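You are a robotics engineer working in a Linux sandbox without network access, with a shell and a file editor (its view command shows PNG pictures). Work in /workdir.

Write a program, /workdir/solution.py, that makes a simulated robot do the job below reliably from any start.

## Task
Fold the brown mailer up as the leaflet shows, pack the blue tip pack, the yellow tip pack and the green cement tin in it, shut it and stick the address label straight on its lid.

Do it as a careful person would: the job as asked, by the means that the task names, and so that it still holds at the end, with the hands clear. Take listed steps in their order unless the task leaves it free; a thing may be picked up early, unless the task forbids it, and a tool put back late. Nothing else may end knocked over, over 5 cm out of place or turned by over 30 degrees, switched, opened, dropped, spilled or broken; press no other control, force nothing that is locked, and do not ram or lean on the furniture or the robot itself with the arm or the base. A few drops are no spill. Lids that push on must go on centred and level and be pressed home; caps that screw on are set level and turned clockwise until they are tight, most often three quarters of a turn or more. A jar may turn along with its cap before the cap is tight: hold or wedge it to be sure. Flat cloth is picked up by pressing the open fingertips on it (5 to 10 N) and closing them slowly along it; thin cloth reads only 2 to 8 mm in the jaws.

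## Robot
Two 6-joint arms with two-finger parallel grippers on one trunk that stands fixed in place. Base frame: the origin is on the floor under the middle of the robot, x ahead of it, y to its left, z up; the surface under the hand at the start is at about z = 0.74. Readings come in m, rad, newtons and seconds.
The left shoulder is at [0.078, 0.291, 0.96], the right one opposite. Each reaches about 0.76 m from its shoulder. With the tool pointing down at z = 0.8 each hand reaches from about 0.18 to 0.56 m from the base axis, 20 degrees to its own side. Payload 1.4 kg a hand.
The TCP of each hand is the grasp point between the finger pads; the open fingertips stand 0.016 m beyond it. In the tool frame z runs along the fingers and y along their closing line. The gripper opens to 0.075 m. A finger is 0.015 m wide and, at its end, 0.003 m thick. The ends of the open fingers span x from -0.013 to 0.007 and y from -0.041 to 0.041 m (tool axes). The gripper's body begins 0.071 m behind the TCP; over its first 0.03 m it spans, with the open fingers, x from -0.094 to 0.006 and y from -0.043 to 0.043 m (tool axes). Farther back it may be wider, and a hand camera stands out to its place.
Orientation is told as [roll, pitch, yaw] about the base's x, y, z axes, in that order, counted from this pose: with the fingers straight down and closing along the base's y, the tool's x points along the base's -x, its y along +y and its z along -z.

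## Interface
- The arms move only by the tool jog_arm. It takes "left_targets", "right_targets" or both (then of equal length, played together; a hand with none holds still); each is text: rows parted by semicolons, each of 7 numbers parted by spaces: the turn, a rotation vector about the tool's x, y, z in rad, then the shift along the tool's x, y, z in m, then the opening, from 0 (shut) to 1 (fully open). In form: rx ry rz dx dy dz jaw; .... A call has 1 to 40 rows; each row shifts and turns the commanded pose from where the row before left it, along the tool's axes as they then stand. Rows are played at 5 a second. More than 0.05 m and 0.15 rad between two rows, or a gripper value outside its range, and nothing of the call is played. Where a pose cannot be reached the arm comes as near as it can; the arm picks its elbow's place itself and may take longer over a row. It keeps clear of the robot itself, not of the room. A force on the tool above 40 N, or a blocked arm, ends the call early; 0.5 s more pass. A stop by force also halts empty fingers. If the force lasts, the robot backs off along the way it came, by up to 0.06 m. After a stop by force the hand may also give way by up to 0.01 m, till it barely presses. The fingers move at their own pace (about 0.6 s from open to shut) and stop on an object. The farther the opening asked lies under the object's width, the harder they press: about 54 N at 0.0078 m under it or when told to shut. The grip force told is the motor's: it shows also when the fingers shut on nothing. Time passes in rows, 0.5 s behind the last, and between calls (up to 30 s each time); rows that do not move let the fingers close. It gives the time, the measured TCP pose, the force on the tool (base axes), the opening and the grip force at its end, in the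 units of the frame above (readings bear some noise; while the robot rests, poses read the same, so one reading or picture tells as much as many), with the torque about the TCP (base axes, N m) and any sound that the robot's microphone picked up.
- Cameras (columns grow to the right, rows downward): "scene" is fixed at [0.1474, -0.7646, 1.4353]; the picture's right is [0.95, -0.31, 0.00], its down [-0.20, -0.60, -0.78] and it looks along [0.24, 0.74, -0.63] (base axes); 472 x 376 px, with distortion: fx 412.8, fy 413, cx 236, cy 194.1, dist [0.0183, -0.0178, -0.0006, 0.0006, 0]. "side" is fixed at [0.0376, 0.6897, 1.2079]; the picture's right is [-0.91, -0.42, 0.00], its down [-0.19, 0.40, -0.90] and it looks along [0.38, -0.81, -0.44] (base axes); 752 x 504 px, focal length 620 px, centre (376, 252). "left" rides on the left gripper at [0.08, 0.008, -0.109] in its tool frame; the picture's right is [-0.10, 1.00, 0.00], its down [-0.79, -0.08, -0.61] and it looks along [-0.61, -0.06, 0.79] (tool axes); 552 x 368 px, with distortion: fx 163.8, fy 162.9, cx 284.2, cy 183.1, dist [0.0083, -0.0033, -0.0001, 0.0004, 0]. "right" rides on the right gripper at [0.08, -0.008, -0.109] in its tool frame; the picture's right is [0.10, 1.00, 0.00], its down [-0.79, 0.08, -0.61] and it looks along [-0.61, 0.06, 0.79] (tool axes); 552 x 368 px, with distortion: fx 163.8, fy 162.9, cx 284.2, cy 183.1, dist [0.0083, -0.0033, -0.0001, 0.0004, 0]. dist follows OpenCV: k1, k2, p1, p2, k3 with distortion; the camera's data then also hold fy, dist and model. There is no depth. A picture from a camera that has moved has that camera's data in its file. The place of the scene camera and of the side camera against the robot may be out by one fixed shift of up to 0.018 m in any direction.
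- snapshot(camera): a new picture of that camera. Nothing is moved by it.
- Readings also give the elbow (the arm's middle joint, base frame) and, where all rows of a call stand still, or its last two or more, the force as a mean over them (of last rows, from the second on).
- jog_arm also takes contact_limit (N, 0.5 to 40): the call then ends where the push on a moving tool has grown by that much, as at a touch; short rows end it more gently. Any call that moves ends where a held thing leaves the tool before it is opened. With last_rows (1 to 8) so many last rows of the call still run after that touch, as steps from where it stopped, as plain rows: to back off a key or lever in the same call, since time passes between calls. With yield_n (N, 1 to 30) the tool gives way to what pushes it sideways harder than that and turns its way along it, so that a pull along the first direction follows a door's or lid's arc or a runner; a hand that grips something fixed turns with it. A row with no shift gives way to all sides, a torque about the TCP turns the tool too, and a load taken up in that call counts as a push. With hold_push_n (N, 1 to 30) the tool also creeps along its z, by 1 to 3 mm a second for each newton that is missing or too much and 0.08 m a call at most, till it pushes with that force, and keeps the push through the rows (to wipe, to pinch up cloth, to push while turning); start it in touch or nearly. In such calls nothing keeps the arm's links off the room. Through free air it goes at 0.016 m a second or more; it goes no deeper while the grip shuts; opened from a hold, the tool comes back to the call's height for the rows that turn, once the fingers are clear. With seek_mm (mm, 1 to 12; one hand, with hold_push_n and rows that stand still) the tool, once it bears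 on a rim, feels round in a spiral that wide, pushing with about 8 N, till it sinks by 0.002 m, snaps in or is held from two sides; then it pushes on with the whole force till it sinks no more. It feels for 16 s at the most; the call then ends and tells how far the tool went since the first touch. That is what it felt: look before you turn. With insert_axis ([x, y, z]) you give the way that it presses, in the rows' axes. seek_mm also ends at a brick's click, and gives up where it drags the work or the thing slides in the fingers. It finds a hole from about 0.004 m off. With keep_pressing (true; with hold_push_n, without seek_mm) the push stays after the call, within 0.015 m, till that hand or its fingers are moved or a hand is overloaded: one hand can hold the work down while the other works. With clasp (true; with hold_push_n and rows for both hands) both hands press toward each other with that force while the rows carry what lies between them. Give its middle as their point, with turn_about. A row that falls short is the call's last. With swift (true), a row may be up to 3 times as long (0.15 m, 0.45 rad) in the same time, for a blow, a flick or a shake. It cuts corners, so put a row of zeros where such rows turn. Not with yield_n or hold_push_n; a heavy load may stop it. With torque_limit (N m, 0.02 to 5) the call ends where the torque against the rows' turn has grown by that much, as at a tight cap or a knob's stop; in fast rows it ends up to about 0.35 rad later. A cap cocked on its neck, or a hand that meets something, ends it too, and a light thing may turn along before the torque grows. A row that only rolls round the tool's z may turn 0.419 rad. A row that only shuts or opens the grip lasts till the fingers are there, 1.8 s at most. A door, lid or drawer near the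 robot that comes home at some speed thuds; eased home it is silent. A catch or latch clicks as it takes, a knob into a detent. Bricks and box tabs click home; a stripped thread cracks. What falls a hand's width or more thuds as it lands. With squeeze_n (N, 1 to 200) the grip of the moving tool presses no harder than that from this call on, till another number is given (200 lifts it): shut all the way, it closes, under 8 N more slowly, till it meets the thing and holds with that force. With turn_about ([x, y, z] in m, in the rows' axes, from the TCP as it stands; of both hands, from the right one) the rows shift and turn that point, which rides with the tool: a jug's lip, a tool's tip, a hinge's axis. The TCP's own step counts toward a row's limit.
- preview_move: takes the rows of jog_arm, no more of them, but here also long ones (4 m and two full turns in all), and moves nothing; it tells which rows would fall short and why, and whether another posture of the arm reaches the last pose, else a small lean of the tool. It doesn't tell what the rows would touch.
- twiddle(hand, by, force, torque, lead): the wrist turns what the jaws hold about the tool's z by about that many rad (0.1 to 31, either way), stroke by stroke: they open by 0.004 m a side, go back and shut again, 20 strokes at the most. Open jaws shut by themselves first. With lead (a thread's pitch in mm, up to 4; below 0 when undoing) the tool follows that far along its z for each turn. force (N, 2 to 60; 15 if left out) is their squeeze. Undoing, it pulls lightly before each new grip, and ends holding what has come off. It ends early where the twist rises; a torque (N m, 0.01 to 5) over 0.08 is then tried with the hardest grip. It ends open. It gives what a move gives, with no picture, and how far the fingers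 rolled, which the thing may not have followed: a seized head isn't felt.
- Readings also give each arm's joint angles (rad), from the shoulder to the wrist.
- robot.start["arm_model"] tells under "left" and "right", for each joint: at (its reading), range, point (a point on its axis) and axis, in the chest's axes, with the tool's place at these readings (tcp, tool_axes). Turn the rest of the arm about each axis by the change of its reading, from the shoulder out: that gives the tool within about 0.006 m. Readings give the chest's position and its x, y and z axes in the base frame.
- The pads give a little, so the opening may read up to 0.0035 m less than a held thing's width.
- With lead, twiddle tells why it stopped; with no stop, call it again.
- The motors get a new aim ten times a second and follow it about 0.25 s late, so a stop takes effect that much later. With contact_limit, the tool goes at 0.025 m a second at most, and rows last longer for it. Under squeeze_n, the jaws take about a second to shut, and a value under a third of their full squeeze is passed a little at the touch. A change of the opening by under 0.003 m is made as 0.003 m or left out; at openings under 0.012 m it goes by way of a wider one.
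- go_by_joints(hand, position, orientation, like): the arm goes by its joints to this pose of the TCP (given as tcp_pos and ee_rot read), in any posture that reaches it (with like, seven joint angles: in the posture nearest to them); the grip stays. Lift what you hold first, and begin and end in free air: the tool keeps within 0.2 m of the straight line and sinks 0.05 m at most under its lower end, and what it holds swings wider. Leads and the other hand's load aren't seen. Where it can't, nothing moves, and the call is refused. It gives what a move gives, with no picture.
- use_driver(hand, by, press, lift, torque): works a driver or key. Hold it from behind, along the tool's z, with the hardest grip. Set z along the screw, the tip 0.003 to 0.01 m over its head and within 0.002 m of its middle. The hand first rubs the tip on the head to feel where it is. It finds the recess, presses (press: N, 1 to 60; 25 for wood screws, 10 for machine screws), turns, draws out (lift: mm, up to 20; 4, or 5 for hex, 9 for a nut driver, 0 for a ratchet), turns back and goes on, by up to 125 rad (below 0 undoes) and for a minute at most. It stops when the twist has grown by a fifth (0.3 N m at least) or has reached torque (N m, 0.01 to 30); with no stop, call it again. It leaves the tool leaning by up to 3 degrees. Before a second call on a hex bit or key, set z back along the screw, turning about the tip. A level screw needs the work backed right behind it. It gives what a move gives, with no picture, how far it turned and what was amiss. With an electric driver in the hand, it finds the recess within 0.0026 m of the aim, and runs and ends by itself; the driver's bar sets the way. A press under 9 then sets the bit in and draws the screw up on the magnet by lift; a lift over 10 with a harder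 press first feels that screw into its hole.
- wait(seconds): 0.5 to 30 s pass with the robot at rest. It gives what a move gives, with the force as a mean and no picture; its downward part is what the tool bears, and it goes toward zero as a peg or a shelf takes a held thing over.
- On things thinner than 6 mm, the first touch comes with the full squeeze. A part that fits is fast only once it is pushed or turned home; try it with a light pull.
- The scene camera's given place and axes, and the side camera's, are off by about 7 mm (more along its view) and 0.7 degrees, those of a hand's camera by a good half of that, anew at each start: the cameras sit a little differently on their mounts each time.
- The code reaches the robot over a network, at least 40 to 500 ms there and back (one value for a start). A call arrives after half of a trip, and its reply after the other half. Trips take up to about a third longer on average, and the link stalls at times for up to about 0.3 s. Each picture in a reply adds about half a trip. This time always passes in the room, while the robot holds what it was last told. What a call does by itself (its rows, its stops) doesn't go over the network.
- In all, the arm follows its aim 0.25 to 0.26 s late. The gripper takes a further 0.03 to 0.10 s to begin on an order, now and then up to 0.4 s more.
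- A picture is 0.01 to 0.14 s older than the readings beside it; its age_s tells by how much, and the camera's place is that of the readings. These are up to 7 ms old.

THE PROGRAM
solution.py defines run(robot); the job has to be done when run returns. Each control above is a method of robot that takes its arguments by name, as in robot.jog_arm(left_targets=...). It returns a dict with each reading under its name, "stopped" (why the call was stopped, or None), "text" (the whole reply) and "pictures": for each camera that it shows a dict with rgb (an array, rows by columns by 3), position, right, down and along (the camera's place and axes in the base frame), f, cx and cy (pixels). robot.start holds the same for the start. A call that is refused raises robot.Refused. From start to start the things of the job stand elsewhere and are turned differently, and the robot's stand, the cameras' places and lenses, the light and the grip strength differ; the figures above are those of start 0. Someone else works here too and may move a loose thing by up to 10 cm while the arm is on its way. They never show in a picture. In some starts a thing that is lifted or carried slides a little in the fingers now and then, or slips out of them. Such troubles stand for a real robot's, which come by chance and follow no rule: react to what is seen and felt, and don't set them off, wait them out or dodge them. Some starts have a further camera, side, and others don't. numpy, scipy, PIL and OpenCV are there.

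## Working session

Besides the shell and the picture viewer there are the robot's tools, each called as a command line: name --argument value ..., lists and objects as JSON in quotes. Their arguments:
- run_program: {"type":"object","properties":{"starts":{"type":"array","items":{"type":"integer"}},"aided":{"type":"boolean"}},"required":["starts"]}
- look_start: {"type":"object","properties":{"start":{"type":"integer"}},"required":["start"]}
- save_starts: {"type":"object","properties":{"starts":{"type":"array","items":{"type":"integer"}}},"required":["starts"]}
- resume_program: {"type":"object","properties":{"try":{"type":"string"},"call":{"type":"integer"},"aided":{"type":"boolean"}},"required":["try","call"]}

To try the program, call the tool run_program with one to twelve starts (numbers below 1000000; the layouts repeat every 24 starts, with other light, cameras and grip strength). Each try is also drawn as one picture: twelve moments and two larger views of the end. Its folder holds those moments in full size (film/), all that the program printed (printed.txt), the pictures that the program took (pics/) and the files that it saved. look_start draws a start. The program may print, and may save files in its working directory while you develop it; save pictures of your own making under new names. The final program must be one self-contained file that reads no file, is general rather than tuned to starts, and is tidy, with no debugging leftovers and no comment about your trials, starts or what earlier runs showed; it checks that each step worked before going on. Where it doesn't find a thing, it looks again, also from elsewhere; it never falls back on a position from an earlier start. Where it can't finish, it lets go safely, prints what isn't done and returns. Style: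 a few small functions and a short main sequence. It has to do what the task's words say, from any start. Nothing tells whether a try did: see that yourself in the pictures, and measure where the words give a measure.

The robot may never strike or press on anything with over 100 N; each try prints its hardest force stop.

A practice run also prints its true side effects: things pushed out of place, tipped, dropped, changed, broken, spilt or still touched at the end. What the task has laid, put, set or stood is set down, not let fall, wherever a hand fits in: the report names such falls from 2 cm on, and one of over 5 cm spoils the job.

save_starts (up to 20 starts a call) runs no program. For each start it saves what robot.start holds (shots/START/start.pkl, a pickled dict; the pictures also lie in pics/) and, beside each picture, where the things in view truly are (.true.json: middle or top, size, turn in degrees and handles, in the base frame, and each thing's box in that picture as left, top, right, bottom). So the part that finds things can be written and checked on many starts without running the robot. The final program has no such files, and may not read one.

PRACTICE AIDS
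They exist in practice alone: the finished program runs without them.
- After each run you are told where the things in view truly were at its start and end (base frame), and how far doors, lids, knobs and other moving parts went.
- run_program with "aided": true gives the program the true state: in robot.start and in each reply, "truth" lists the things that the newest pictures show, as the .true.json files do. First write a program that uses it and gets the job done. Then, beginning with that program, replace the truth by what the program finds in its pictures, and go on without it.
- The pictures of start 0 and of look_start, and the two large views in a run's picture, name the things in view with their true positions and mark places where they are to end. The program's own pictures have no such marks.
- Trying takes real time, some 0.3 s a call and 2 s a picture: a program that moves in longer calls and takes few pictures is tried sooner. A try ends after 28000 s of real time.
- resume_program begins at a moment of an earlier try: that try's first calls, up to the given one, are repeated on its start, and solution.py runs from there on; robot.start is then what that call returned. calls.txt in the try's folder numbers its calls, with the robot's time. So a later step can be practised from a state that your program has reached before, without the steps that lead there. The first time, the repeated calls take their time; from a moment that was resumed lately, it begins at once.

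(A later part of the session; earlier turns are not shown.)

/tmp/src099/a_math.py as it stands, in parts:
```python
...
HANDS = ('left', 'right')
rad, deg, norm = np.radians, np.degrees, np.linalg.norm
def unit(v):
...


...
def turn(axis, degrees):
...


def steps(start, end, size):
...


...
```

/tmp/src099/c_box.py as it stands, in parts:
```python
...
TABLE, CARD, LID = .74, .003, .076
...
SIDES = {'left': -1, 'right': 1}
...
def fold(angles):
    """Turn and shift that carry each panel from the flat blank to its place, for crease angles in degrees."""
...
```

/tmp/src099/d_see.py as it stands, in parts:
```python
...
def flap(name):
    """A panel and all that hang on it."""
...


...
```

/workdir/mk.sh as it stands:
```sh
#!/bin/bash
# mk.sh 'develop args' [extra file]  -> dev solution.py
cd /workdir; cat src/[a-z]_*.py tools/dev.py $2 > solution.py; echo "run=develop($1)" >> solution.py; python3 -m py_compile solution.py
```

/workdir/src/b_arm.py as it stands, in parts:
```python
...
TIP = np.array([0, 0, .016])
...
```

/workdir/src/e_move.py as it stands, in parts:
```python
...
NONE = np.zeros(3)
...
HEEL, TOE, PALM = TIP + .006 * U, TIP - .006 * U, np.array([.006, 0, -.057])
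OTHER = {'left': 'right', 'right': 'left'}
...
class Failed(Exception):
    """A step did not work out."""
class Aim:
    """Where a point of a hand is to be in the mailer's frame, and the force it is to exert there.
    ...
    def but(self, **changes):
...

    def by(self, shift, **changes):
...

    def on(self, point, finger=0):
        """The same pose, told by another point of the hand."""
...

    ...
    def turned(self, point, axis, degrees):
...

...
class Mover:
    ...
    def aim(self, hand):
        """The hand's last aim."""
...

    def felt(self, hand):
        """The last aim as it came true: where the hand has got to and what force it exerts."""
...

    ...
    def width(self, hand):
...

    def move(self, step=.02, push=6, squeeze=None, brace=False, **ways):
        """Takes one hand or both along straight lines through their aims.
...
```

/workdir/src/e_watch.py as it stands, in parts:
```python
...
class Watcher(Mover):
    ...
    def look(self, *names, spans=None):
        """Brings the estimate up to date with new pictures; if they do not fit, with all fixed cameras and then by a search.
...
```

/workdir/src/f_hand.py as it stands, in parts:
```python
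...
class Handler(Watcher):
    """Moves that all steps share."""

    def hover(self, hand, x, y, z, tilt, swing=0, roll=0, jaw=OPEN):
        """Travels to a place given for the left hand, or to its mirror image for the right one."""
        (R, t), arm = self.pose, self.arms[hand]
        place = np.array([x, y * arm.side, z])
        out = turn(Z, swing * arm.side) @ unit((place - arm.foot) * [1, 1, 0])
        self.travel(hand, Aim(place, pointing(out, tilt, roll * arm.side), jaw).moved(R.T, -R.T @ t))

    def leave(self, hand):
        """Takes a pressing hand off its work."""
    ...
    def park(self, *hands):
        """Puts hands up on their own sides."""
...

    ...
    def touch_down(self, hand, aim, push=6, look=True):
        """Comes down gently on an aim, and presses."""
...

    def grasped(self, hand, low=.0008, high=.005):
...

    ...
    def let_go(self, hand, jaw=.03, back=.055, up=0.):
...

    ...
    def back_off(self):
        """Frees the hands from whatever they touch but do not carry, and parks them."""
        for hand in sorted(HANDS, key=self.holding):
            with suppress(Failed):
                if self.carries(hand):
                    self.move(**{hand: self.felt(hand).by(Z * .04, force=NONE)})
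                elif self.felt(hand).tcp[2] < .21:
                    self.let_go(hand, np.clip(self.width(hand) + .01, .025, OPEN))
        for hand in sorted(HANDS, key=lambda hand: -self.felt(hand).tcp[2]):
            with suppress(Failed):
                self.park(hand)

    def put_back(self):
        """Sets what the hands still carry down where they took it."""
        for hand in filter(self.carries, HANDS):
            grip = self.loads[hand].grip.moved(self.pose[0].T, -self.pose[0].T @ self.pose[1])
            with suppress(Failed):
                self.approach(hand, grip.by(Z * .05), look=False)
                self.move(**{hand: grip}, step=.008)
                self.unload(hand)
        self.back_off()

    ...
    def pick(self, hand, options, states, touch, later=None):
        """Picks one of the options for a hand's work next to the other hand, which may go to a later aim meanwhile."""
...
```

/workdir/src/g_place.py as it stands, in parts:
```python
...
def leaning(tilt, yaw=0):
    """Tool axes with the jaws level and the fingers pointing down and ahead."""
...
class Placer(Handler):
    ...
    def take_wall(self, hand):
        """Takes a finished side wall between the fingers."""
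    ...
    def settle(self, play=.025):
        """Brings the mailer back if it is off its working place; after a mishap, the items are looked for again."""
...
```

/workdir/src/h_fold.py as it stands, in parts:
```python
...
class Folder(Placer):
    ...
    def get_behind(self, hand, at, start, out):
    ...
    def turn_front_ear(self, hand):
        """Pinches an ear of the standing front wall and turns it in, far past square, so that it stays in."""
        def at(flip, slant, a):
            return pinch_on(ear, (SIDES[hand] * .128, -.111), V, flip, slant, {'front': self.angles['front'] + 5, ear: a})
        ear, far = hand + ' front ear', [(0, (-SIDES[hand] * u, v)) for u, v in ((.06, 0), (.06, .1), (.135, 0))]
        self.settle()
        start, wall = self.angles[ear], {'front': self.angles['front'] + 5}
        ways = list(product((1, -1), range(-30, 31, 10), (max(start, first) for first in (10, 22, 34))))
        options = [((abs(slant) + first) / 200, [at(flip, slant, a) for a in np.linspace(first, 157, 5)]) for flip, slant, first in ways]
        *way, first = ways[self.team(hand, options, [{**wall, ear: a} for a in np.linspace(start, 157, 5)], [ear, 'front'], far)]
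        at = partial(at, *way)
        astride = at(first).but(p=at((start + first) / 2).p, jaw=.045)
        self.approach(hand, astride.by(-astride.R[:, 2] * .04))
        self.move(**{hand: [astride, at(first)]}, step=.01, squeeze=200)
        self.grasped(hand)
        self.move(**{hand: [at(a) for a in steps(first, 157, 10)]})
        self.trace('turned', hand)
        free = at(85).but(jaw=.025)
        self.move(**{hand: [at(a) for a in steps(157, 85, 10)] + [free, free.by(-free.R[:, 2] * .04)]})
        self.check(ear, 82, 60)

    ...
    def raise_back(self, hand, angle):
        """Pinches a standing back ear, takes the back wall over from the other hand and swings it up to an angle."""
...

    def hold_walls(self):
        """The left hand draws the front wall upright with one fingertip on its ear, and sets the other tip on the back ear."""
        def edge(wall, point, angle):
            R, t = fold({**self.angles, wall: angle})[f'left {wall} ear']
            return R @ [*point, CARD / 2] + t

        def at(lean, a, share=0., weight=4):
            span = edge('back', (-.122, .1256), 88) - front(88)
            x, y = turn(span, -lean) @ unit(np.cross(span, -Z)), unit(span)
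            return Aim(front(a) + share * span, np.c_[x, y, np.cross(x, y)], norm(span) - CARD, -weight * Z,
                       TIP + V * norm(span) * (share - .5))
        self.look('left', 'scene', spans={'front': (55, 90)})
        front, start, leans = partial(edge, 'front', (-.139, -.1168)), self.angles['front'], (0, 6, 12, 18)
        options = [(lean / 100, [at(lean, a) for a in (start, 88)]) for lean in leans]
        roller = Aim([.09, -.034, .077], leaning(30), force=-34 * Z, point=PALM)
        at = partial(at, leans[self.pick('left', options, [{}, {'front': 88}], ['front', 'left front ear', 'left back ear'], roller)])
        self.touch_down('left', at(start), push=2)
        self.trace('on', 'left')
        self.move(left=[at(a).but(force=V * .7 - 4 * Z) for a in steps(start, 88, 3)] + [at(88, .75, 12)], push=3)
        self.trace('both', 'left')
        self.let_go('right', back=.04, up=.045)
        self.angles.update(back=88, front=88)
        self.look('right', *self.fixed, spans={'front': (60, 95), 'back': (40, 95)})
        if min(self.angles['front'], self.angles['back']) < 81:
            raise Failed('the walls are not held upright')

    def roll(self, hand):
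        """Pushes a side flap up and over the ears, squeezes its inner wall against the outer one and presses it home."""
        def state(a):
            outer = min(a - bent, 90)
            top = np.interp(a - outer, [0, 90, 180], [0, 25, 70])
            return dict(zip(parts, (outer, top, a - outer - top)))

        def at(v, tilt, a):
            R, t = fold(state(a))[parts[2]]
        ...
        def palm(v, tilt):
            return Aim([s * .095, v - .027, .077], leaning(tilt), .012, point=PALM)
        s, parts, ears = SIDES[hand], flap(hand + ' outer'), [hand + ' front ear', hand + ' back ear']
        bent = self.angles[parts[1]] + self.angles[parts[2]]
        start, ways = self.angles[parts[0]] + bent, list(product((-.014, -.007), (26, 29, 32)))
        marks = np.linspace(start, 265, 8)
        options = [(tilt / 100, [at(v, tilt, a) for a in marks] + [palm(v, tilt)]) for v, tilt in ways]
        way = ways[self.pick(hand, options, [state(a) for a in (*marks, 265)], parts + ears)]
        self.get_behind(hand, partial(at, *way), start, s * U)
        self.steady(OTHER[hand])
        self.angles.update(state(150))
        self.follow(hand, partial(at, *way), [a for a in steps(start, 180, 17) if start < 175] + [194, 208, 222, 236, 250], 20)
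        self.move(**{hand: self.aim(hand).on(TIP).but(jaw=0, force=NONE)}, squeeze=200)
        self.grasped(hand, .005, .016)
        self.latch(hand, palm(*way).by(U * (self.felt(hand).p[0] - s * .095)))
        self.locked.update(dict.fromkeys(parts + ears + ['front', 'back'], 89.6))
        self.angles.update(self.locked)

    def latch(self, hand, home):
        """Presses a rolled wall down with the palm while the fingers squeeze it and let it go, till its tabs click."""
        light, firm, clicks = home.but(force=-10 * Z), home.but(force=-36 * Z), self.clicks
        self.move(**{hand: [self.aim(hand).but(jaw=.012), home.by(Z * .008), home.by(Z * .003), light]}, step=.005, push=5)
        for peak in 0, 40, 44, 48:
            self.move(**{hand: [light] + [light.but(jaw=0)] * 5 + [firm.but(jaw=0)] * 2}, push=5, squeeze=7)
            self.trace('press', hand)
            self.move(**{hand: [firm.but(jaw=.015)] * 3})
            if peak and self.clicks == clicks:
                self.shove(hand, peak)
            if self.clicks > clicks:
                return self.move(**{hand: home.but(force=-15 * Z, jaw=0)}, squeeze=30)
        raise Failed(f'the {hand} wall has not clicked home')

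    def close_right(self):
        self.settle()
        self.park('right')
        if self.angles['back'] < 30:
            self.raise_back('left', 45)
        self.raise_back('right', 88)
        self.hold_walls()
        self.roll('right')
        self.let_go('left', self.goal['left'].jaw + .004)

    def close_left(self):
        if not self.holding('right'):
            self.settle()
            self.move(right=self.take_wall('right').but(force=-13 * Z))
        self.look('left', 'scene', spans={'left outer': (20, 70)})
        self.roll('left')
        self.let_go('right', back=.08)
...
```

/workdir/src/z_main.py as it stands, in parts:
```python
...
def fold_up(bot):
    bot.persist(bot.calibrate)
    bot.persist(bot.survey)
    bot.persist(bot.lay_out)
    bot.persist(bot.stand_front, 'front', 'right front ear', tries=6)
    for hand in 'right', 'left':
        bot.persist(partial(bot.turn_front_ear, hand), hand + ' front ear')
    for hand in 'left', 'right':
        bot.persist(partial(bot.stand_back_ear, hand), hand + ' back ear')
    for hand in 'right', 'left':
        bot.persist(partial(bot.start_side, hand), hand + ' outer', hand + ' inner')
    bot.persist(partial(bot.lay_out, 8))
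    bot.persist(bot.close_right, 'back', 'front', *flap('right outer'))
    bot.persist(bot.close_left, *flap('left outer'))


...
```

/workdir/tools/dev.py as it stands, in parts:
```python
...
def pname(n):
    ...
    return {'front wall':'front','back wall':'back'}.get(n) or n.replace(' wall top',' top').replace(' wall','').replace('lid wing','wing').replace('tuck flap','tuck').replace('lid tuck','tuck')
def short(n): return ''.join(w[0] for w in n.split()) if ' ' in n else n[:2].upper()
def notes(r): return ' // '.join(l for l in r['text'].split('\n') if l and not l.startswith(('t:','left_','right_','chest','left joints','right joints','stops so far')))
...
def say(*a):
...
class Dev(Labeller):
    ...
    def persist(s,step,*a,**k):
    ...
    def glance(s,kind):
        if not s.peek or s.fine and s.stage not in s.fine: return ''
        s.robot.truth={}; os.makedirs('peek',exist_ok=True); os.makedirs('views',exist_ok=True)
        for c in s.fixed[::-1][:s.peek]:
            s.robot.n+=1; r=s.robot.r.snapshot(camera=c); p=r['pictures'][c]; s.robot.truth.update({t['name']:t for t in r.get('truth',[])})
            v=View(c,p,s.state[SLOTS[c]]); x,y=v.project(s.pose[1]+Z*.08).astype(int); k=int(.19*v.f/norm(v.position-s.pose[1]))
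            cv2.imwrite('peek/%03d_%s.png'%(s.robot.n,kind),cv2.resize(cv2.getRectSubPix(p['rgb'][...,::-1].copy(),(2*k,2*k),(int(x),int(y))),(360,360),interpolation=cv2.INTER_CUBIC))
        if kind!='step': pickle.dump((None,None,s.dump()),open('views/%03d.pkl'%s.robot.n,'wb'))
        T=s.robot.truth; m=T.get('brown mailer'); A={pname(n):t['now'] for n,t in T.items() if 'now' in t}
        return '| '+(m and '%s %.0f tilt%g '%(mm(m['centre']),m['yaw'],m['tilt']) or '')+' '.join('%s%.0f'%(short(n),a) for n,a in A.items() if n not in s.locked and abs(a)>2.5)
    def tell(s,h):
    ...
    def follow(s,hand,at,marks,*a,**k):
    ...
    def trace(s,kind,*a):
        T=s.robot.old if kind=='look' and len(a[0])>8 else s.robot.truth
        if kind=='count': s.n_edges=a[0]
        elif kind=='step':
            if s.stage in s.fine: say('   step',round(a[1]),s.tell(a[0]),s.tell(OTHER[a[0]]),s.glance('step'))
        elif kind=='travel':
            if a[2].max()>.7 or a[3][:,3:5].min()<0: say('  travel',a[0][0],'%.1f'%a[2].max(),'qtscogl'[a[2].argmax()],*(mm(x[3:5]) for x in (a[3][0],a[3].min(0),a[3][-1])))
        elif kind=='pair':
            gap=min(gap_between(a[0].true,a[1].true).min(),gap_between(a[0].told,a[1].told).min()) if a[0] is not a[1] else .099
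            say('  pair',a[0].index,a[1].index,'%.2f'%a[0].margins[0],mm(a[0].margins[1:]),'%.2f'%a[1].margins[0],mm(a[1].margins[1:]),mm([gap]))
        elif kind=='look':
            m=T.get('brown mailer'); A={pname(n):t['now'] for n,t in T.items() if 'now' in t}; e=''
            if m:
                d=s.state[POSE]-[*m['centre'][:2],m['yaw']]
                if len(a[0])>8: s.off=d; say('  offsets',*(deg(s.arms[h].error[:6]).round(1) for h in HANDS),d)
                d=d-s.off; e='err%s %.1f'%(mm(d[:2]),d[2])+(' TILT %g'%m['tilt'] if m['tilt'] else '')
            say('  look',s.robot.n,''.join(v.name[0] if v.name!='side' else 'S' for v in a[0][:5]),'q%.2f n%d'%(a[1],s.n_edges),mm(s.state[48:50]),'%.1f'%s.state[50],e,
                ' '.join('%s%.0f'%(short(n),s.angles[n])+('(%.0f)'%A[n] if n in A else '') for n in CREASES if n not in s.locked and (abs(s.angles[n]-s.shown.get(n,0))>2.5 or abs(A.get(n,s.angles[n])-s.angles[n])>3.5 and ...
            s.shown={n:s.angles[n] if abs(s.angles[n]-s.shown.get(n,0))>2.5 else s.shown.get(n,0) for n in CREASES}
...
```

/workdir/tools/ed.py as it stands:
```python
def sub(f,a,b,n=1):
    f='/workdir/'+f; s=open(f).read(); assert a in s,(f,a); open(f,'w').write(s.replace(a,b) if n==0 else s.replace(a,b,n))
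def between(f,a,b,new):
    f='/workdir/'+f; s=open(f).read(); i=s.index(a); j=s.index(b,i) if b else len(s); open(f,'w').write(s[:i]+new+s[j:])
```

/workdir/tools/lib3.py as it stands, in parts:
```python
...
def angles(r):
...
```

```bash
cd /workdir && cat > /tmp/e.py <<'EOF'
from ed import *
sub('tools/dev.py',"""def short(n):""","""def angles_of(T):
    A={pname(n):t['now'] for n,t in T.items() if 'now' in t}; m=T.get('brown mailer')
    for n,t in T.items():
        w=pname(n).split()
        if m and len(w)==3 and w[2]=='ear' and w[1] not in A and abs(t['axis'][2])>.3:
            a=np.array(t['axis'])*np.sign(t['axis'][2]); A[w[1]]=deg(np.arctan2(a[2],a@turn(Z,m['yaw'])@V*(1 if w[1]=='back' else -1)))
    return A
def short(n):""")
s=open('tools/dev.py').read()
s=s.replace("m=T.get('brown mailer'); A={pname(n):t['now'] for n,t in T.items() if 'now' in t}\n        return","m=T.get('brown mailer'); A=angles_of(T)\n        return").replace("A={pname(n):t['now'] for n,t in T.items() if 'now' in t}; e=''","A=angles_of(T); e=''")
s=s.replace("for n,a in A.items() if n not in s.locked and abs(a)>2.5)","for n,a in sorted(A.items()) if n not in s.locked and abs(a)>2.5 and (s.stage not in(12,13) or n[:4]!=('left' if s.stage==12 else 'righ') or 'ear' in n))")
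open('tools/dev.py','w').write(s)
EOF
PYTHONPATH=tools python3 /tmp/e.py; cat > exp/x.py <<'EOF'

def show(b,hand,tag):
    f=b.felt(hand); say(' ',tag,b.tell(hand),b.tell(OTHER[hand]),round(b.last[hand+'_finger_force']),b.glance('x'))
def latch(b,hand='right'):
    b.fine=(); b.peek=1; s=SIDES[hand]; b.stage=12
    show(b,hand,'start')
    home=Aim([b.felt(hand).p[0], -.034, .077], leaning(32), .012, point=PALM)
    P=lambda F,jaw,inw=0,ahead=0,lean=0:home.turned(home.p,-s*V,lean).but(force=-F*Z-s*U*inw+V*ahead,jaw=jaw)
    b.move(**{hand: [b.aim(hand).but(jaw=.014), home.by(Z * .008,jaw=.014), home.by(Z * .003,jaw=.014)]}, step=.005, push=5); show(b,hand,'over')
    hold=b.aim('left')
    for d in .005,.01,.015:
        b.move(left=[hold.but(jaw=hold.jaw-d)]*2); show(b,hand,'drawn %g'%d)
    for a in (12,.014,1),(20,.03,1,0,8),(28,.03,1,0,8),(36,.03,1,0,8),(36,.03,3,0,13),(20,0,0,0),(36,.016,2,0,4):
        b.move(**{hand:[P(*a)]*3},push=3); show(b,hand,a)
        if b.clicks: break
    raise Done
EOF
./mk.sh "source='104',view=359,todo='latch(b)'" exp/x.py
```

```text
(no output)
```

resume_program --try "104_start31" --call 359 --aided true

```text
start 31: the program ran to its end; ended at 565 s after 23 calls; force stops 0; side effects: parcel left back ear is still touched; parcel right inner is still touched; parcel left front ear is still touched; parcel right roll is still touched; picture: runs/110_start31/film.png
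truly, at the start (base frame, m): brown mailer middle [0.448, -0.046, 0.741], turned -83.0 degrees; blue tip pack middle [0.739, 0.276, 0.749], turned 151.0 degrees; brown mailer inside top [0.452, -0.046, 0.743], turned -83.0 degrees; yellow tip pack middle [0.545, 0.288, 0.749], turned -36.0 degrees; green cement tin middle [0.619, 0.181, 0.748], turned 79.0 degrees; address label middle [0.617, -0.38, 0.815], turned -65.0 degrees; brown mailer right front ear middle [0.373, -0.177, 0.741], turned to -0.0 degrees (shut 90.0, open 0.0); brown mailer front wall middle [0.356, -0.058, 0.741], turned to -0.0 degrees (shut 90.0, open 0.0); brown mailer right outer wall middle [0.466, -0.18, 0.741], turned to -0.0 degrees (shut 90.0, open 0.0); brown mailer right wall top middle [0.471, -0.22, 0.741], turned to 0.0 degrees (shut 90.0, open 0.0); brown mailer left front ear middle [0.342, 0.061, 0.741], turned to -0.0 degrees (shut 90.0, open 0.0); brown mailer right inner wall middle [0.476, -0.259, 0.741], turned to 0.0 degrees (shut 90.0, open 0.0); brown mailer right back ear middle [0.555, -0.154, 0.741], turned to 0.0 degrees (shut 90.0, open 0.0); brown mailer left outer wall middle [0.431, 0.087, 0.741], turned to -0.0 degrees (shut 90.0, open 0.0); brown mailer back wall middle [0.54, -0.034, 0.741], turned to -0.0 degrees (shut 90.0, open 0.0); brown mailer left wall top middle [0.425, 0.127, 0.741], turned to 0.0 degrees (shut 90.0, open 0.0)
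truly, at the end (base frame, m): brown mailer middle [0.415, -0.009, 0.741], turned -87.0 degrees; blue tip pack middle [0.739, 0.276, 0.749], turned 151.0 degrees; brown mailer inside top [0.419, -0.008, 0.743], turned -87.0 degrees; yellow tip pack middle [0.545, 0.288, 0.749], turned -36.0 degrees; green cement tin middle [0.619, 0.181, 0.748], turned 79.0 degrees; address label middle [0.617, -0.38, 0.815], turned -65.0 degrees; brown mailer right outer wall middle [0.419, -0.107, 0.778], turned to 90.4 degrees (shut 90.0, open 0.0); brown mailer right inner wall middle [0.419, -0.097, 0.781], turned to 104.1 degrees (shut 90.0, open 0.0); brown mailer right front ear middle [0.383, -0.104, 0.78], turned to 91.6 degrees (shut 90.0, open 0.0); brown mailer right back ear middle [0.451, -0.101, 0.777], turned to 91.4 degrees (shut 90.0, open 0.0); brown mailer right wall top middle [0.419, -0.103, 0.816], turned to 70.2 degrees (shut 90.0, open 0.0); brown mailer left back ear middle [0.443, 0.094, 0.777], turned to 75.2 degrees (shut 90.0, open 0.0); brown mailer left front ear middle [0.373, 0.091, 0.78], turned to 75.7 degrees (shut 90.0, open 0.0); brown mailer left outer wall middle [0.408, 0.125, 0.752], turned to 16.9 degrees (shut 90.0, open 0.0); brown mailer left lid wing middle [0.47, 0.108, 0.869], turned to 0.1 degrees (shut 90.0, open 0.0); brown mailer left wall top middle [0.407, 0.163, 0.764], turned to 1.4 degrees (shut 90.0, open 0.0)
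truly, parts that move: brown mailer right front ear turns from 90 (shut) to 0 (open) degrees: -0 at the start, -0 to 91.6 on the way, 91.6 at the end; brown mailer front wall turns from 90 (shut) to 0 (open) degrees: -0 at the start, -0 to -0 on the way, -0 at the end; brown mailer right outer wall turns from 90 (shut) to 0 (open) degrees: -0 at the start, -0 to 90.4 on the way, 90.4 at the end; brown mailer right wall top turns from 90 (shut) to 0 (open) degrees: 0 at the start, 0 to 73.2 on the way, 70.2 at the end; brown mailer left front ear turns from 90 (shut) to 0 (open) degrees: -0 at the start, -0 to 78.5 on the way, 75.7 at the end; brown mailer right inner wall turns from 90 (shut) to 0 (open) degrees: 0 at the start, 0 to 123.9 on the way, 104.1 at the end; brown mailer right back ear turns from 90 (shut) to 0 (open) degrees: 0 at the start, 0 to 91.4 on the way, 91.4 at the end; brown mailer left outer wall turns from 90 (shut) to 0 (open) degrees: -0 at the start, -0 to 29.7 on the way, 16.9 at the end
```

```bash
cd /workdir && cut -c1-220 runs/110_start31/log.txt
```

```text
  start r [93 -6 38] d[6 1 5] F[-1 1 -3] w8.3 l [-102 20 71] d[-2 1 2] F[0 0 -13] w44.6 54 | [413 -7 742] -89 tilt0 BA80 FR81 lbe77 lfe78 rbe90 rfe90 ri124 ro90 rt56
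  over r [94 -37 85] d[1 -3 5] F[-1 2 -4] w13.0 l [-102 20 71] d[-2 1 2] F[0 0 -13] w45.0 2 | [415 -8 741] -88 tilt0 BA80 FR81 lbe76 lfe76 rbe90 rfe90 ri121 ro90 rt55
  drawn 0.005 r [95 -37 85] d[1 -3 5] F[-1 2 -4] w12.6 l [-101 21 71] d[-1 2 2] F[0 0 -13] w40.3 2 | [415 -8 742] -88 tilt0 BA80 FR81 lbe77 lfe76 rbe90 rfe90 ri120 ro90 rt55
  drawn 0.01 r [95 -37 85] d[1 -3 5] F[-1 2 -4] w12.6 l [-100 22 72] d[0 4 2] F[0 -1 -12] w35.6 2 | [415 -8 741] -88 tilt0 BA81 FR81 lbe78 lfe76 rbe90 rfe90 ri120 ro90 rt55
  drawn 0.015 r [95 -37 85] d[1 -3 5] F[-1 2 -4] w12.6 l [-99 23 72] d[1 4 2] F[0 -1 -12] w31.0 2 | [415 -8 741] -87 tilt0 BA81 FR81 lbe79 lfe76 rbe90 rfe90 ri120 ro90 rt55
  (12, 0.014, 1) r [93 -37 73] d[0 -3 -4] F[-1 0 -10] w12.6 l [-99 23 72] d[1 4 2] F[0 -1 -12] w31.0 2 | [415 -8 741] -87 tilt0 BA81 FR81 lbe79 lfe76 rbe90 rfe90 ri120 ro90 rt57
  (20, 0.03, 1, 0, 8) r [87 -36 72] d[-7 -2 -5] F[2 1 -17] w30.6 l [-101 13 67] d[-1 -6 -3] F[0 1 -11] w30.6 2 | [415 -9 741] -87 tilt0 BA88 FR81 lbe75 lfe76 rbe90 rfe89 ri107 ro90 rt63
  (28, 0.03, 1, 0, 8) r [88 -38 70] d[-5 -4 -7] F[2 0 -23] w30.6 l [-101 13 67] d[-1 -6 -3] F[0 1 -11] w30.6 2 | [415 -9 741] -87 tilt0 BA88 FR81 lbe75 lfe76 rbe90 rfe89 ri102 ro89 rt68
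  (36, 0.03, 1, 0, 8) r [88 -41 66] d[-5 -7 -11] F[2 0 -30] w30.6 l [-101 13 67] d[-1 -6 -3] F[0 1 -12] w30.6 1 | [415 -9 741] -87 tilt0 BA88 FR81 lbe75 lfe76 rbe90 rfe89 ri98 ro89 rt72
  (36, 0.03, 3, 0, 13) r [86 -40 66] d[-8 -6 -11] F[1 0 -29] w31.3 l [-101 13 67] d[-1 -6 -3] F[0 1 -12] w30.2 5 | [415 -9 741] -87 tilt0 BA89 FR81 lbe76 lfe76 rbe90 rfe91 ri99 ro90 rt73
  (20, 0, 0, 0) r [95 -39 72] d[2 -5 -5] F[-1 1 -19] w8.6 l [-101 12 68] d[-1 -6 -2] F[0 1 -12] w30.2 52 | [415 -8 742] -87 tilt0 BA89 FR81 lbe75 lfe76 rbe90 rfe90 ri114 ro90 rt66
  (36, 0.016, 2, 0, 4) r [89 -42 67] d[-4 -8 -10] F[1 0 -30] w16.6 l [-100 13 68] d[0 -6 -2] F[0 1 -12] w30.2 4 | [415 -9 741] -87 tilt0 BA88 FR82 lbe75 lfe76 rbe91 rfe92 ri104 ro90 rt70
STOP 382
```

```bash
cd /workdir && cat > exp/y.py <<'EOF'

def roll(b,hand='right'):
    b.fine=(12,); b.peek=1; b.stage=12
    def stop(*a): raise Done
    b.latch=stop
    b.trace('now',OTHER[hand])
    b.roll(hand)
EOF
./mk.sh "source='103',view=336,todo='roll(b)'" exp/y.py; sed -n 330,340p runs/103_start31/calls.txt | cut -c1-150
```

```text
330 513.3 s snapshot
331 516.1 s jog_arm
332 516.4 s snapshot
333 518.6 s jog_arm
334 518.6 s snapshot
335 518.8 s snapshot
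336 518.9 s snapshot
337 522.9 s jog_arm
338 523.0 s snapshot
339 525.1 s jog_arm
340 525.2 s snapshot
```

resume_program --try "103_start31" --call 336 --aided true

```text
start 31: the program crashed; ended at 519 s after 1 calls; force stops 0; side effects: parcel left front ear is still touched; parcel left back ear is still touched; picture: runs/111_start31/film.png
truly, at the start (base frame, m): brown mailer middle [0.448, -0.046, 0.741], turned -83.0 degrees; blue tip pack middle [0.739, 0.276, 0.749], turned 151.0 degrees; brown mailer inside top [0.452, -0.046, 0.743], turned -83.0 degrees; yellow tip pack middle [0.545, 0.288, 0.749], turned -36.0 degrees; green cement tin middle [0.619, 0.181, 0.748], turned 79.0 degrees; address label middle [0.617, -0.38, 0.815], turned -65.0 degrees; brown mailer right front ear middle [0.373, -0.177, 0.741], turned to -0.0 degrees (shut 90.0, open 0.0); brown mailer front wall middle [0.356, -0.058, 0.741], turned to -0.0 degrees (shut 90.0, open 0.0); brown mailer right outer wall middle [0.466, -0.18, 0.741], turned to -0.0 degrees (shut 90.0, open 0.0); brown mailer right wall top middle [0.471, -0.22, 0.741], turned to 0.0 degrees (shut 90.0, open 0.0); brown mailer left front ear middle [0.342, 0.061, 0.741], turned to -0.0 degrees (shut 90.0, open 0.0); brown mailer right inner wall middle [0.476, -0.259, 0.741], turned to 0.0 degrees (shut 90.0, open 0.0); brown mailer right back ear middle [0.555, -0.154, 0.741], turned to 0.0 degrees (shut 90.0, open 0.0); brown mailer left outer wall middle [0.431, 0.087, 0.741], turned to -0.0 degrees (shut 90.0, open 0.0); brown mailer back wall middle [0.54, -0.034, 0.741], turned to -0.0 degrees (shut 90.0, open 0.0); brown mailer left wall top middle [0.425, 0.127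, 0.741], turned to 0.0 degrees (shut 90.0, open 0.0)
truly, at the end (base frame, m): brown mailer middle [0.413, -0.008, 0.742], turned -90.0 degrees; blue tip pack middle [0.739, 0.276, 0.749], turned 151.0 degrees; brown mailer inside top [0.417, -0.008, 0.743], turned -90.0 degrees; yellow tip pack middle [0.545, 0.288, 0.749], turned -36.0 degrees; green cement tin middle [0.619, 0.181, 0.748], turned 79.0 degrees; address label middle [0.617, -0.38, 0.815], turned -65.0 degrees; brown mailer left back ear middle [0.446, 0.091, 0.778], turned to 80.7 degrees (shut 90.0, open 0.0); brown mailer left front ear middle [0.379, 0.09, 0.778], turned to 82.6 degrees (shut 90.0, open 0.0); brown mailer left outer wall middle [0.412, 0.121, 0.763], turned to 35.2 degrees (shut 90.0, open 0.0); brown mailer left wall top middle [0.412, 0.153, 0.786], turned to 1.3 degrees (shut 90.0, open 0.0); brown mailer right lid wing middle [0.476, -0.122, 0.869], turned to 0.4 degrees (shut 90.0, open 0.0); brown mailer left lid wing middle [0.476, 0.107, 0.869], turned to 0.1 degrees (shut 90.0, open 0.0); brown mailer left inner wall middle [0.412, 0.175, 0.818], turned to 21.1 degrees (shut 90.0, open 0.0); brown mailer right front ear middle [0.379, -0.106, 0.778], turned to 82.0 degrees (shut 90.0, open 0.0); brown mailer right inner wall middle [0.413, -0.19, 0.818], turned to 22.3 degrees (shut 90.0, open 0.0); brown mailer right back ear middle [0.446, -0.106, 0.778], turned to 81.7 degrees (shut 90.0, open 0.0)
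truly, parts that move: brown mailer right front ear turns from 90 (shut) to 0 (open) degrees: -0 at the start, -0 to 82 on the way, 82 at the end; brown mailer front wall turns from 90 (shut) to 0 (open) degrees: -0 at the start, -0 to 71.1 on the way, 71.1 at the end; brown mailer right outer wall turns from 90 (shut) to 0 (open) degrees: -0 at the start, -0 to 37 on the way, 34.7 at the end; brown mailer right wall top turns from 90 (shut) to 0 (open) degrees: 0 at the start, 0 to 1.9 on the way, 1.9 at the end; brown mailer left front ear turns from 90 (shut) to 0 (open) degrees: -0 at the start, -0 to 82.7 on the way, 82.6 at the end; brown mailer right inner wall turns from 90 (shut) to 0 (open) degrees: 0 at the start, 0 to 22.3 on the way, 22.3 at the end; brown mailer right back ear turns from 90 (shut) to 0 (open) degrees: 0 at the start, 0 to 89.5 on the way, 81.7 at the end; brown mailer left outer wall turns from 90 (shut) to 0 (open) degrees: -0 at the start, -0 to 37.3 on the way, 35.2 at the end
Traceback (most recent call last):
  File "solution.py", line 2246, in run
    if todo: bot.attempt=0; bot.stage=bot.skip; exec(todo,globals(),{'b':bot}); raise Done
                                                ~~~~^^^^^^^^^^^^^^^^^^^^^^^^^^
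  File "<string>", line 1, in <module>
  File "solution.py", line 2257, in roll
    b.trace('now',OTHER[hand])
    ~~~~~~~^^^^^^^^^^^^^^^^^^^
  File "solution.py", line 2235, in trace
    elif isinstance(a[0],str) and a[0] in HANDS: say('  '+kind,s.robot.n,s.tell(a[0]),s.glance(kind))
                                                                                      ~~~~~~~~^^^^^^
  File "solution.py", line 2204, in glance
    if kind!='step': pickle.dump((None,None,s.dump()),open('views/%03d.pkl'%s.robot.n,'wb'))
                     ~~~~~~~~~~~^^^^^^^^^^^^^^^^^^^^^^^^^^^^^^^^^^^^^^^^^^^^^^^^^^^^^^^^^^^^
AttributeError: Can't get local object 'roll.<locals>.stop'
```

```bash
cd /workdir && cut -c1-220 runs/111_start31/log.txt; ls runs/111_start31/peek | tr '\n' ' '
```

```text
337_now.png cut: runs/111_start31/log.txt: No such file or directory
```

```bash
cd /workdir && cat src/g_place.py | sed -n '1,30p;120,195p'; grep -n "def settle" -A22 src/*.py | cut -d- -f3- | head -40
```

```text
# ---------------------------------------------------------------- making room

MIDWAY = np.array([.395, -.01, -90])
FLOOR = np.array([(u, v, 0) for u, v in product((-.04, 0, .04), np.arange(-.05, .28, .04))])
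FINGER_ROOM = [('front', (.17, -.09, 0)), ('front', (.13, -.135, 0))] + [
    (f'{side} {name}', (s * u, v, z)) for side, s in SIDES.items() for name, u, v, z in
    [('outer', .275, -.015, 0), ('outer', .275, .015, 0), ('back ear', .173, .09, 0), ('back ear', .215, .095, .06), ('wing', .23, 0, .07)]]
HANDLES = [(0, 'outer', .135, 0), (0, 'back ear', .118, .09), (0, 'front ear', .118, -.09), (.2, 'base', .07, 0), (.25, 'back', .07, .09)]


def leaning(tilt, yaw=0):
    """Tool axes with the jaws level and the fingers pointing down and ahead."""
    return turn(Z, yaw) @ turn(U, tilt) @ axes(-Z, -V)


def laid_at(places, points):
    """Points of the mailer when it lies at some places."""
    return np.concatenate([points @ R.T + t for R, t in starmap(placed, places)])


def lack(room, need):
    return max(1 - room / need, 0)


class Placer(Handler):
    def shift(self, name, goal, square=False):
        """Slides an item to a place with two fingertips on its top; with square, it is turned to lie fore and aft."""
        def ways():
        cost += lack(feeder.min(), .01) + .5 * lack(feeder[-len(fingers):].min(), .045)
        cost += 20 * (max(points[:, 0].max() - self.depth, 0) + max(self.edge - .03 - points[:, 0].min(), 0))
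        return cost, blocking

    def plan(self, fuss, sheet, fingers):
        """Chooses the working place, and the places on the way there. Gives also the items that have to make way."""
        def awkward(home):
            room = laid_at([home], fingers)
            return (fuss * abs(home - MIDWAY) @ [1, 1, .005]
                    + 50 * (max(self.edge - room[:, 0].min(), 0) + max(room[:, 1].max() - self.brink, 0)))

        def swept(path):
            return np.vstack([np.linspace(a, b, 8) for a, b in zip([here, *path], path)])
        here, crowding = self.state[POSE].copy(), partial(self.crowding, sheet=sheet, fingers=fingers)
        homes = np.array(list(product(np.arange(.395, .466, .01), np.arange(-.12, .111, .01), range(-100, -79, 5))))
        homes = sorted(homes, key=lambda home: awkward(home) + crowding([home])[0])[:12]
        detours = list(product((-.03, 0, .03), (-.06, -.03, 0, .03), (-10, 0, 10)))
        paths = [path for home in homes for path in [[home]] + [[(here + home) / 2 + detour, home] for detour in detours]]
        path = min(paths, key=lambda path: awkward(path[-1]) + crowding(swept(path))[0] + .04 * len(path)
                   + .5 * separation(np.array([here, *path[:-1]]), np.array(path)).sum())
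        return path, swept(path), crowding(swept(path))[1]

    def refuges(self, name, needed, near, square=False):
        """The places near another one to which an item can be slid, clear of some points; the best comes first."""
        def cost(goal):
            way = [item.moved(*p) for p in np.linspace([*item.centre[:2], yaw], [*goal[:2], 0 if square else yaw], 6)[1:]]
            corners = way[-1].corners()
            return (norm(goal - near) + lack(way[-1].gaps(needed).min(), .015) + .3 * lack(way[-1].gaps(others).min(), .025)
                    + lack(min(block.gaps(np.vstack([lying, others])).min() for block in way) + .01, .012)
                    + 50 * (max(self.edge - corners[:, 0].min(), 0) + max(corners[:, 1].max() - self.brink, 0) + max(goal[0] - self.depth, 0)))
        item, lying = self.things[name], laid_at([self.state[POSE]], self.shape()[0])
        yaw = (item.yaw + 90) % 180 - 90
        others = np.vstack([thing.corners() for other, thing in self.things.items() if other != name])
        goals = near + [(dx, dy, 0) for dx, dy in product(np.arange(-.15, .151, .015), repeat=2)]
        costs = np.array([cost(goal) for goal in goals])
        return list(goals[costs.argsort()][:(costs < .7).sum()])

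    def survey(self):
        """Finds the things, and notes how far the table and the free room are known to reach."""
        for name in (LABEL, *ITEMS):
            self.locate(name)
        sheet = laid_at([self.state[POSE]], self.shape()[0])
        points = np.vstack([sheet, *(self.things[name].corners() for name in ITEMS)])
        self.edge, self.brink = points[:, 0].min() - .002, points[:, 1].max() + .02
        self.depth = max(self.depth, sheet[:, 0].max())

    def lay_out(self, fuss=2.5):
        """Slides the mailer to a working place where both hands get at it, and the items out of its way.
        The more fuss, the more trouble is taken for the very best place."""
        self.stuck, self.fuss, (sheet, fingers) = set(), fuss, self.shape()
        for _ in range(10):
            path, places, blocking = self.plan(fuss, sheet, fingers)
            self.trace('plan', np.round(path, 3), blocking)
            self.home, needed = path[-1], np.vstack([laid_at(places[::-2], sheet), laid_at(path[-1:], fingers)])
            goals = blocking and self.refuges(blocking[0], needed, self.things[blocking[0]].centre)
            if goals:
                self.shift(blocking[0], goals[0])
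            elif blocking:
                self.stuck.add(blocking[0])
            elif separation(self.state[POSE], self.home) > .012:
                self.bring(path[0])
            else:
                return
        raise Failed('there is no room for the mailer')

    def settle(self, play=.025):
        """Brings the mailer back if it is off its working place; after a mishap, the items are looked for again."""
        if self.locked:
            for _ in range(4):
                if separation(self.state[POSE], self.home) > play:
                    self.bring(self.home)
        elif self.attempt or separation(self.state[POSE], self.home) > play:
            for name in ITEMS:
                self.locate(name)
            if separation(self.state[POSE], self.home) > play or self.crowding([self.state[POSE]], *self.shape())[1]:
                self.lay_out(self.fuss)
src/g_place.py:185:    def settle(self, play=.025):
        """Brings the mailer back if it is off its working place; after a mishap, the items are looked for again."""
        if self.locked:
            for _ in range(4):
                if separation(self.state[POSE], self.home) > play:
                    self.bring(self.home)
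        elif self.attempt or separation(self.state[POSE], self.home) > play:
            for name in ITEMS:
                self.locate(name)
            if separation(self.state[POSE], self.home) > play or self.crowding([self.state[POSE]], *self.shape())[1]:
                self.lay_out(self.fuss)
```

```bash
cd /workdir && grep -n "def take_wall" -A14 src/g_place.py; grep -n "def bring" -A32 src/g_place.py; sed -n 1,196p src/e_watch.py | grep -n "def look" -A48
```

```text
78:    def take_wall(self, hand):
79-        """Takes a finished side wall between the fingers."""
80-        grip = Aim([SIDES[hand] * .095, -.01, .05], leaning(29))
81-        self.pinch(hand, grip, high=.016)
82-        return grip
83-
84-    def take_ear(self, hand):
85-        """Pinches an ear that stands on the flat back wall."""
86-        grips = [Aim([SIDES[hand] * .095, .092, .028], leaning(tilt), force=-1.5 * Z) for tilt in range(10, 31, 5)]
87-        grip = grips[self.pick(hand, [(k / 50, [grip]) for k, grip in enumerate(grips)], [{}], [hand + ' back ear'])]
88-        self.pinch(hand, grip)
89-        return grip
90-
91-    def tow(self, place):
92-        """Draws the mailer to a place by a finished side wall, or else by an ear."""
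101:    def bring(self, place):
102-        """Moves the mailer toward a place, by at most a moderate turn."""
103-        way = place - self.state[POSE]
104-        standing = 'lid' not in self.locked and min(self.angles['left outer'], self.angles['right outer']) > 20
105-        (self.tow if standing else self.slide)(self.state[POSE] + way / np.ceil(abs(way[2]) / 32 + .01))
106-
107-    def shape(self):
108-        """Points all over the mailer as it is folded now, and points where the fingers will still need room."""
109-        solid = Solid((np.eye(3), NONE), self.angles)
110-        rim = apply(solid.turns[RIM_PANEL], RIM_POINT) + solid.shifts[RIM_PANEL]
111-        floor = FLOOR[FLOOR[:, 1] < (1 if self.angles['back'] < 30 else .05)]
112-        return np.vstack([rim[::2], floor]), np.array([point for name, point in FINGER_ROOM if self.angles[name] < 30])
113-
114-    def crowding(self, places, sheet, fingers):
115-        """What it costs to move the mailer through some places and to work on it at the last one; also the items in the way."""
116-        points = np.vstack([laid_at(places, sheet), laid_at(places[-1:], fingers)])
117-        room, feeder = {name: self.things[name].gaps(points).min() for name in ITEMS}, self.blocks()['feeder'].gaps(points)
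118-        blocking = [name for name in ITEMS if room[name] < .003 and name not in self.stuck]
119-        cost = sum(.3 if name in blocking else .04 * lack(room[name], .015) + 40 * max(-room[name], 0) for name in ITEMS)
120-        cost += lack(feeder.min(), .01) + .5 * lack(feeder[-len(fingers):].min(), .045)
121-        cost += 20 * (max(points[:, 0].max() - self.depth, 0) + max(self.edge - .03 - points[:, 0].min(), 0))
122-        return cost, blocking
123-
124-    def plan(self, fuss, sheet, fingers):
125-        """Chooses the working place, and the places on the way there. Gives also the items that have to make way."""
126-        def awkward(home):
127-            room = laid_at([home], fingers)
128-            return (fuss * abs(home - MIDWAY) @ [1, 1, .005]
129-                    + 50 * (max(self.edge - room[:, 0].min(), 0) + max(room[:, 1].max() - self.brink, 0)))
130-
131-        def swept(path):
132-            return np.vstack([np.linspace(a, b, 8) for a, b in zip([here, *path], path)])
133-        here, crowding = self.state[POSE].copy(), partial(self.crowding, sheet=sheet, fingers=fingers)
140:    def look(self, *names, spans=None):
141-        """Brings the estimate up to date with new pictures; if they do not fit, with all fixed cameras and then by a search.
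142-        Gives how far the mailer was from its expected place."""
143-        prior, found = deepcopy((self.state, self.cov, self.angles)), []
144-        for effort in range(3):
145-            self.state[:], self.cov, self.angles = deepcopy(prior)
146-            if effort < 2:
147-                views = [self.view(name) for name in dict.fromkeys([*names, *self.fixed * effort])]
148-            else:
149-                self.search(views)
150-            self.scan(views, spans or {})
151-            self.unsettle(.004, 1.5, **dict.fromkeys(spans or {}, 5))
152-            found.append((self.refine(views), deepcopy((self.state, self.cov, self.angles))))
153-            if found[-1][0] > .65:
154-                break
155-        met, estimate = max(found, key=lambda fit: fit[0])
156-        self.state[:], self.cov, self.angles = estimate if met > .4 else prior
157-        if met < .7:
158-            self.state[:POSE.start], self.cov = prior[0][:POSE.start], prior[1]
159-        self.trace('look', views, met)
160-        if met <= .4:
161-            raise Failed('the mailer is not to be made out')
162-        return separation(self.state[POSE], prior[0][POSE])
163-
164-    def spot(self, name, views):
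165-        """A thing's rough place, from the pictures laid out on a level plane through it; None if it does not show."""
166-        thing, cell = Block(Z * (TABLE + (FEEDER[2] if name == LABEL else SIZES[name][2] * .7)), 0, (*SIZES[name][:2], 1)), .003
167-        xs, ys = np.arange(.1, .9, cell), np.arange(*(-.65, -.05) if name == LABEL else (-.25, .6), cell)
168-        ground = xs[:, None, None] * U + ys[:, None] * V + thing.centre
169-        layers = np.array([sample(view.strength(name), view.project(ground)) for view in views])
170-        seen = np.isfinite(layers).sum(0)
171-        plan = np.nansum(layers, 0) / np.maximum(seen, 1)
172-        plan = np.where(seen > 0, plan, np.median(plan[seen > 0]) if seen.any() else 0).astype(np.float32)
173-        patch = np.arange(-35, 36)[:, None, None] * cell * U + np.arange(-35, 36)[:, None] * cell * V + thing.centre
174-        found = []
175-        for yaw in range(-140, -39, 5) if name == LABEL else [0] if name == TIN else range(0, 180, 10):
176-            gap = thing._replace(yaw=yaw).gaps(patch)
177-            rim, rest = abs(gap + .002) < .005, ((gap > .012) & (gap < .022)) | ((gap < -.014) & (name != TIN))
178-            if name == LABEL:
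179-                rim, rest = gap < 0, (gap > .003) & (feeder_under(thing._replace(yaw=yaw)).gaps(patch - Z * .03) < 0)
180-            scores = cv2.filter2D(plan, -1, (rim / rim.sum() - rest / rest.sum()).astype(np.float32))
181-            i, j = np.unravel_index(scores.argmax(), scores.shape)
182-            found.append((scores[i, j], xs[i], ys[j], yaw))
183-        score, *place = max(found)
184-        self.trace('spot', name, score)
185-        return place if score > (.35 if name == LABEL else .15) else None
186-
187-    def find(self, name, views, near=None):
188-        """Finds a thing in the pictures; a view from near by has the last word on its place."""
```

```bash
cd /workdir
cat > /tmp/e.py <<'EOF'
from ed import *
f='src/h_fold.py'
between(f,"    def hold_walls(self):","    def roll(self, hand):",'''    def draw_walls(self, clamp):
        """The left hand draws the front wall upright with one fingertip on its ear, and sets the other tip on the back ear."""
        def edge(wall, point, angle):
            R, t = fold({**self.angles, wall: angle})[f'left {wall} ear']
            return R @ [*point, CARD / 2] + t

        def at(lean, a, share=0., weight=4):
            span = edge('back', (-.122, .1256), 88) - front(88)
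            x, y = turn(span, -lean) @ unit(np.cross(span, -Z)), unit(span)
            return Aim(front(a) + share * span, np.c_[x, y, np.cross(x, y)], norm(span) - CARD, -weight * Z,
                       TIP + V * norm(span) * (share - .5))
        self.look('left', 'scene', spans={'front': (55, 90)})
        front, start, leans = partial(edge, 'front', (-.139, -.1168)), self.angles['front'], (0, 6, 12, 18)
        options = [(lean / 100, [at(lean, a) for a in (start, 88)]) for lean in leans]
        at = partial(at, leans[self.pick('left', options, [{}, {'front': 88}], ['front', 'left front ear', 'left back ear'], clamp)])
        self.touch_down('left', at(start), push=2)
        self.trace('on', 'left')
        self.move(left=[at(a).but(force=V * .7 - 4 * Z) for a in steps(start, 88, 3)] + [at(88, .75, 12)], push=3)
        self.trace('both', 'left')
        self.angles.update(back=88, front=88)

    def stand_walls(self):
        """Brings front and back wall upright, and keeps them so by pinching both right ears where their ends meet."""
        clamp = Aim([.097, .003, .028], leaning(31))
        self.settle()
        self.park('right')
        if self.angles['back'] < 30:
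            self.raise_back('left', 45)
        self.raise_back('right', 88)
        self.draw_walls(clamp)
        slack = self.aim('right').on(TIP).but(force=NONE)
        self.move(right=[slack, slack.but(jaw=.03), clamp.but(jaw=.03), clamp], step=.012, squeeze=200)
        self.grasped('right')
        self.move(right=clamp.but(force=-13 * Z))
        self.let_go('left', self.goal['left'].jaw + .004)
        self.angles.update(dict.fromkeys(['right front ear', 'right back ear'], 89))
        self.look('left', *self.fixed, spans={'front': (60, 95), 'back': (40, 95)})
        if min(self.angles['front'], self.angles['back']) < 82:
            raise Failed('the walls are not held upright')

''')
between(f,"        self.follow(hand, partial(at, *way), [a for","        self.locked.update(dict.fromkeys(parts",'''        try:
            self.follow(hand, at, [a for a in steps(start, 180, 17) if start < 175] + [194, 208, 222, 236, 250], 20)
            self.move(**{hand: self.aim(hand).on(TIP).but(jaw=0, force=NONE)}, squeeze=200)
            self.grasped(hand, .005, .016)
            self.latch(hand, palm(*way).by(U * (self.felt(hand).p[0] - s * .095)))
        except Failed:
            reached = min(range(60, 251, 10), key=lambda a: norm(at(a).tcp - self.felt(hand).tcp))
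            self.move(**{hand: [at(a) for a in steps(reached, min(reached, 120), 15)]})
            raise
''')
sub(f,"        self.get_behind(hand, partial(at, *way), start, s * U)\n","        at = partial(at, *way)\n        self.get_behind(hand, at, start, s * U)\n")
s=open(f).read(); s=s[:s.index("    def latch(self, hand, home):")]+'''    def latch(self, hand, home):
        """Presses a rolled wall down with the palm while the fingers let it go and squeeze it in turn, till its tabs click."""
        light, firm, clicks = home.but(force=-12 * Z), home.but(force=-36 * Z), self.clicks
        self.move(**{hand: [self.aim(hand).but(jaw=.012), home.by(Z * .008), home.by(Z * .003), light]}, step=.005, push=5)
        for jaw in [.035, 0] * 5 + [.035]:
            self.move(**{hand: [firm.but(jaw=jaw)] * 4}, push=3, squeeze=20)
            self.trace('press', hand)
            if self.clicks > clicks:
                return self.move(**{hand: home.but(force=-15 * Z, jaw=0)}, squeeze=30)
        raise Failed(f'the {hand} wall has not clicked home')

    def close_side(self, hand):
        """Rolls a side wall in while the other hand keeps hold of the ears, or of the finished wall."""
        other = OTHER[hand]
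        if self.keeper != other or not .0008 < self.width(other) < .016:
            self.keeper = None
            self.take_wall(other) if self.locked else self.stand_walls()
            self.keeper = other
        self.move(**{other: self.aim(other).but(force=-13 * Z)})
        if self.locked:
            self.look(hand, 'scene', spans={hand + ' outer': (20, 70)})
        self.roll(hand)
        self.keeper = hand
        self.let_go(other, back=.08)

    def close_last_side(self):
        self.close_side('right')
        self.keeper = None
        self.let_go('right', back=.08)
'''
open(f,'w').write(s)
sub('src/z_main.py','''    bot.persist(bot.close_right, 'back', 'front', *flap('right outer'))
    bot.persist(bot.close_left, *flap('left outer'))
''','''    bot.persist(partial(bot.close_side, 'left'), 'back', 'front', *flap('left outer'))
    bot.persist(bot.close_last_side, *flap('right outer'))
''')
f='src/f_hand.py'
sub(f,'''    """Moves that all steps share."""
''','''    """Moves that all steps share."""
    keeper = None
''')
sub(f,'''"""Frees the hands from whatever they touch but do not carry, and parks them."""
        for hand in sorted(HANDS, key=self.holding):''','''"""Frees the hands from whatever they touch but do not carry, and parks them. One that keeps the mailer in shape stays."""
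        hands = [hand for hand in HANDS if hand != self.keeper]
        for hand in sorted(hands, key=self.holding):''')
sub(f,"for hand in sorted(HANDS, key=lambda hand: -self.felt","for hand in sorted(hands, key=lambda hand: -self.felt")
sub(f,'''down where they took it."""
''','''down where they took it."""
        self.keeper = None
''')
sub('tools/dev.py',"('left' if s.stage==12 else 'righ')","('righ' if s.stage==12 else 'left')")
EOF
PYTHONPATH=tools python3 /tmp/e.py; ./dry.sh '[7]' 13 2>&1 | tail -12; ./mk.sh "source='101',stage=11,stop=13,tries=1,peek=1,fine=(12,13)"
```

```text
7 (28s) .445,-.010,-90 .395,-.010,-90 @12 FAILED 228 the left wall has not clicked home
```

```bash
cd /workdir && grep -n "click" tools/dry.py | cut -c1-250
```

```text
20:    def shove(s,*a): s.clicks+=1
```

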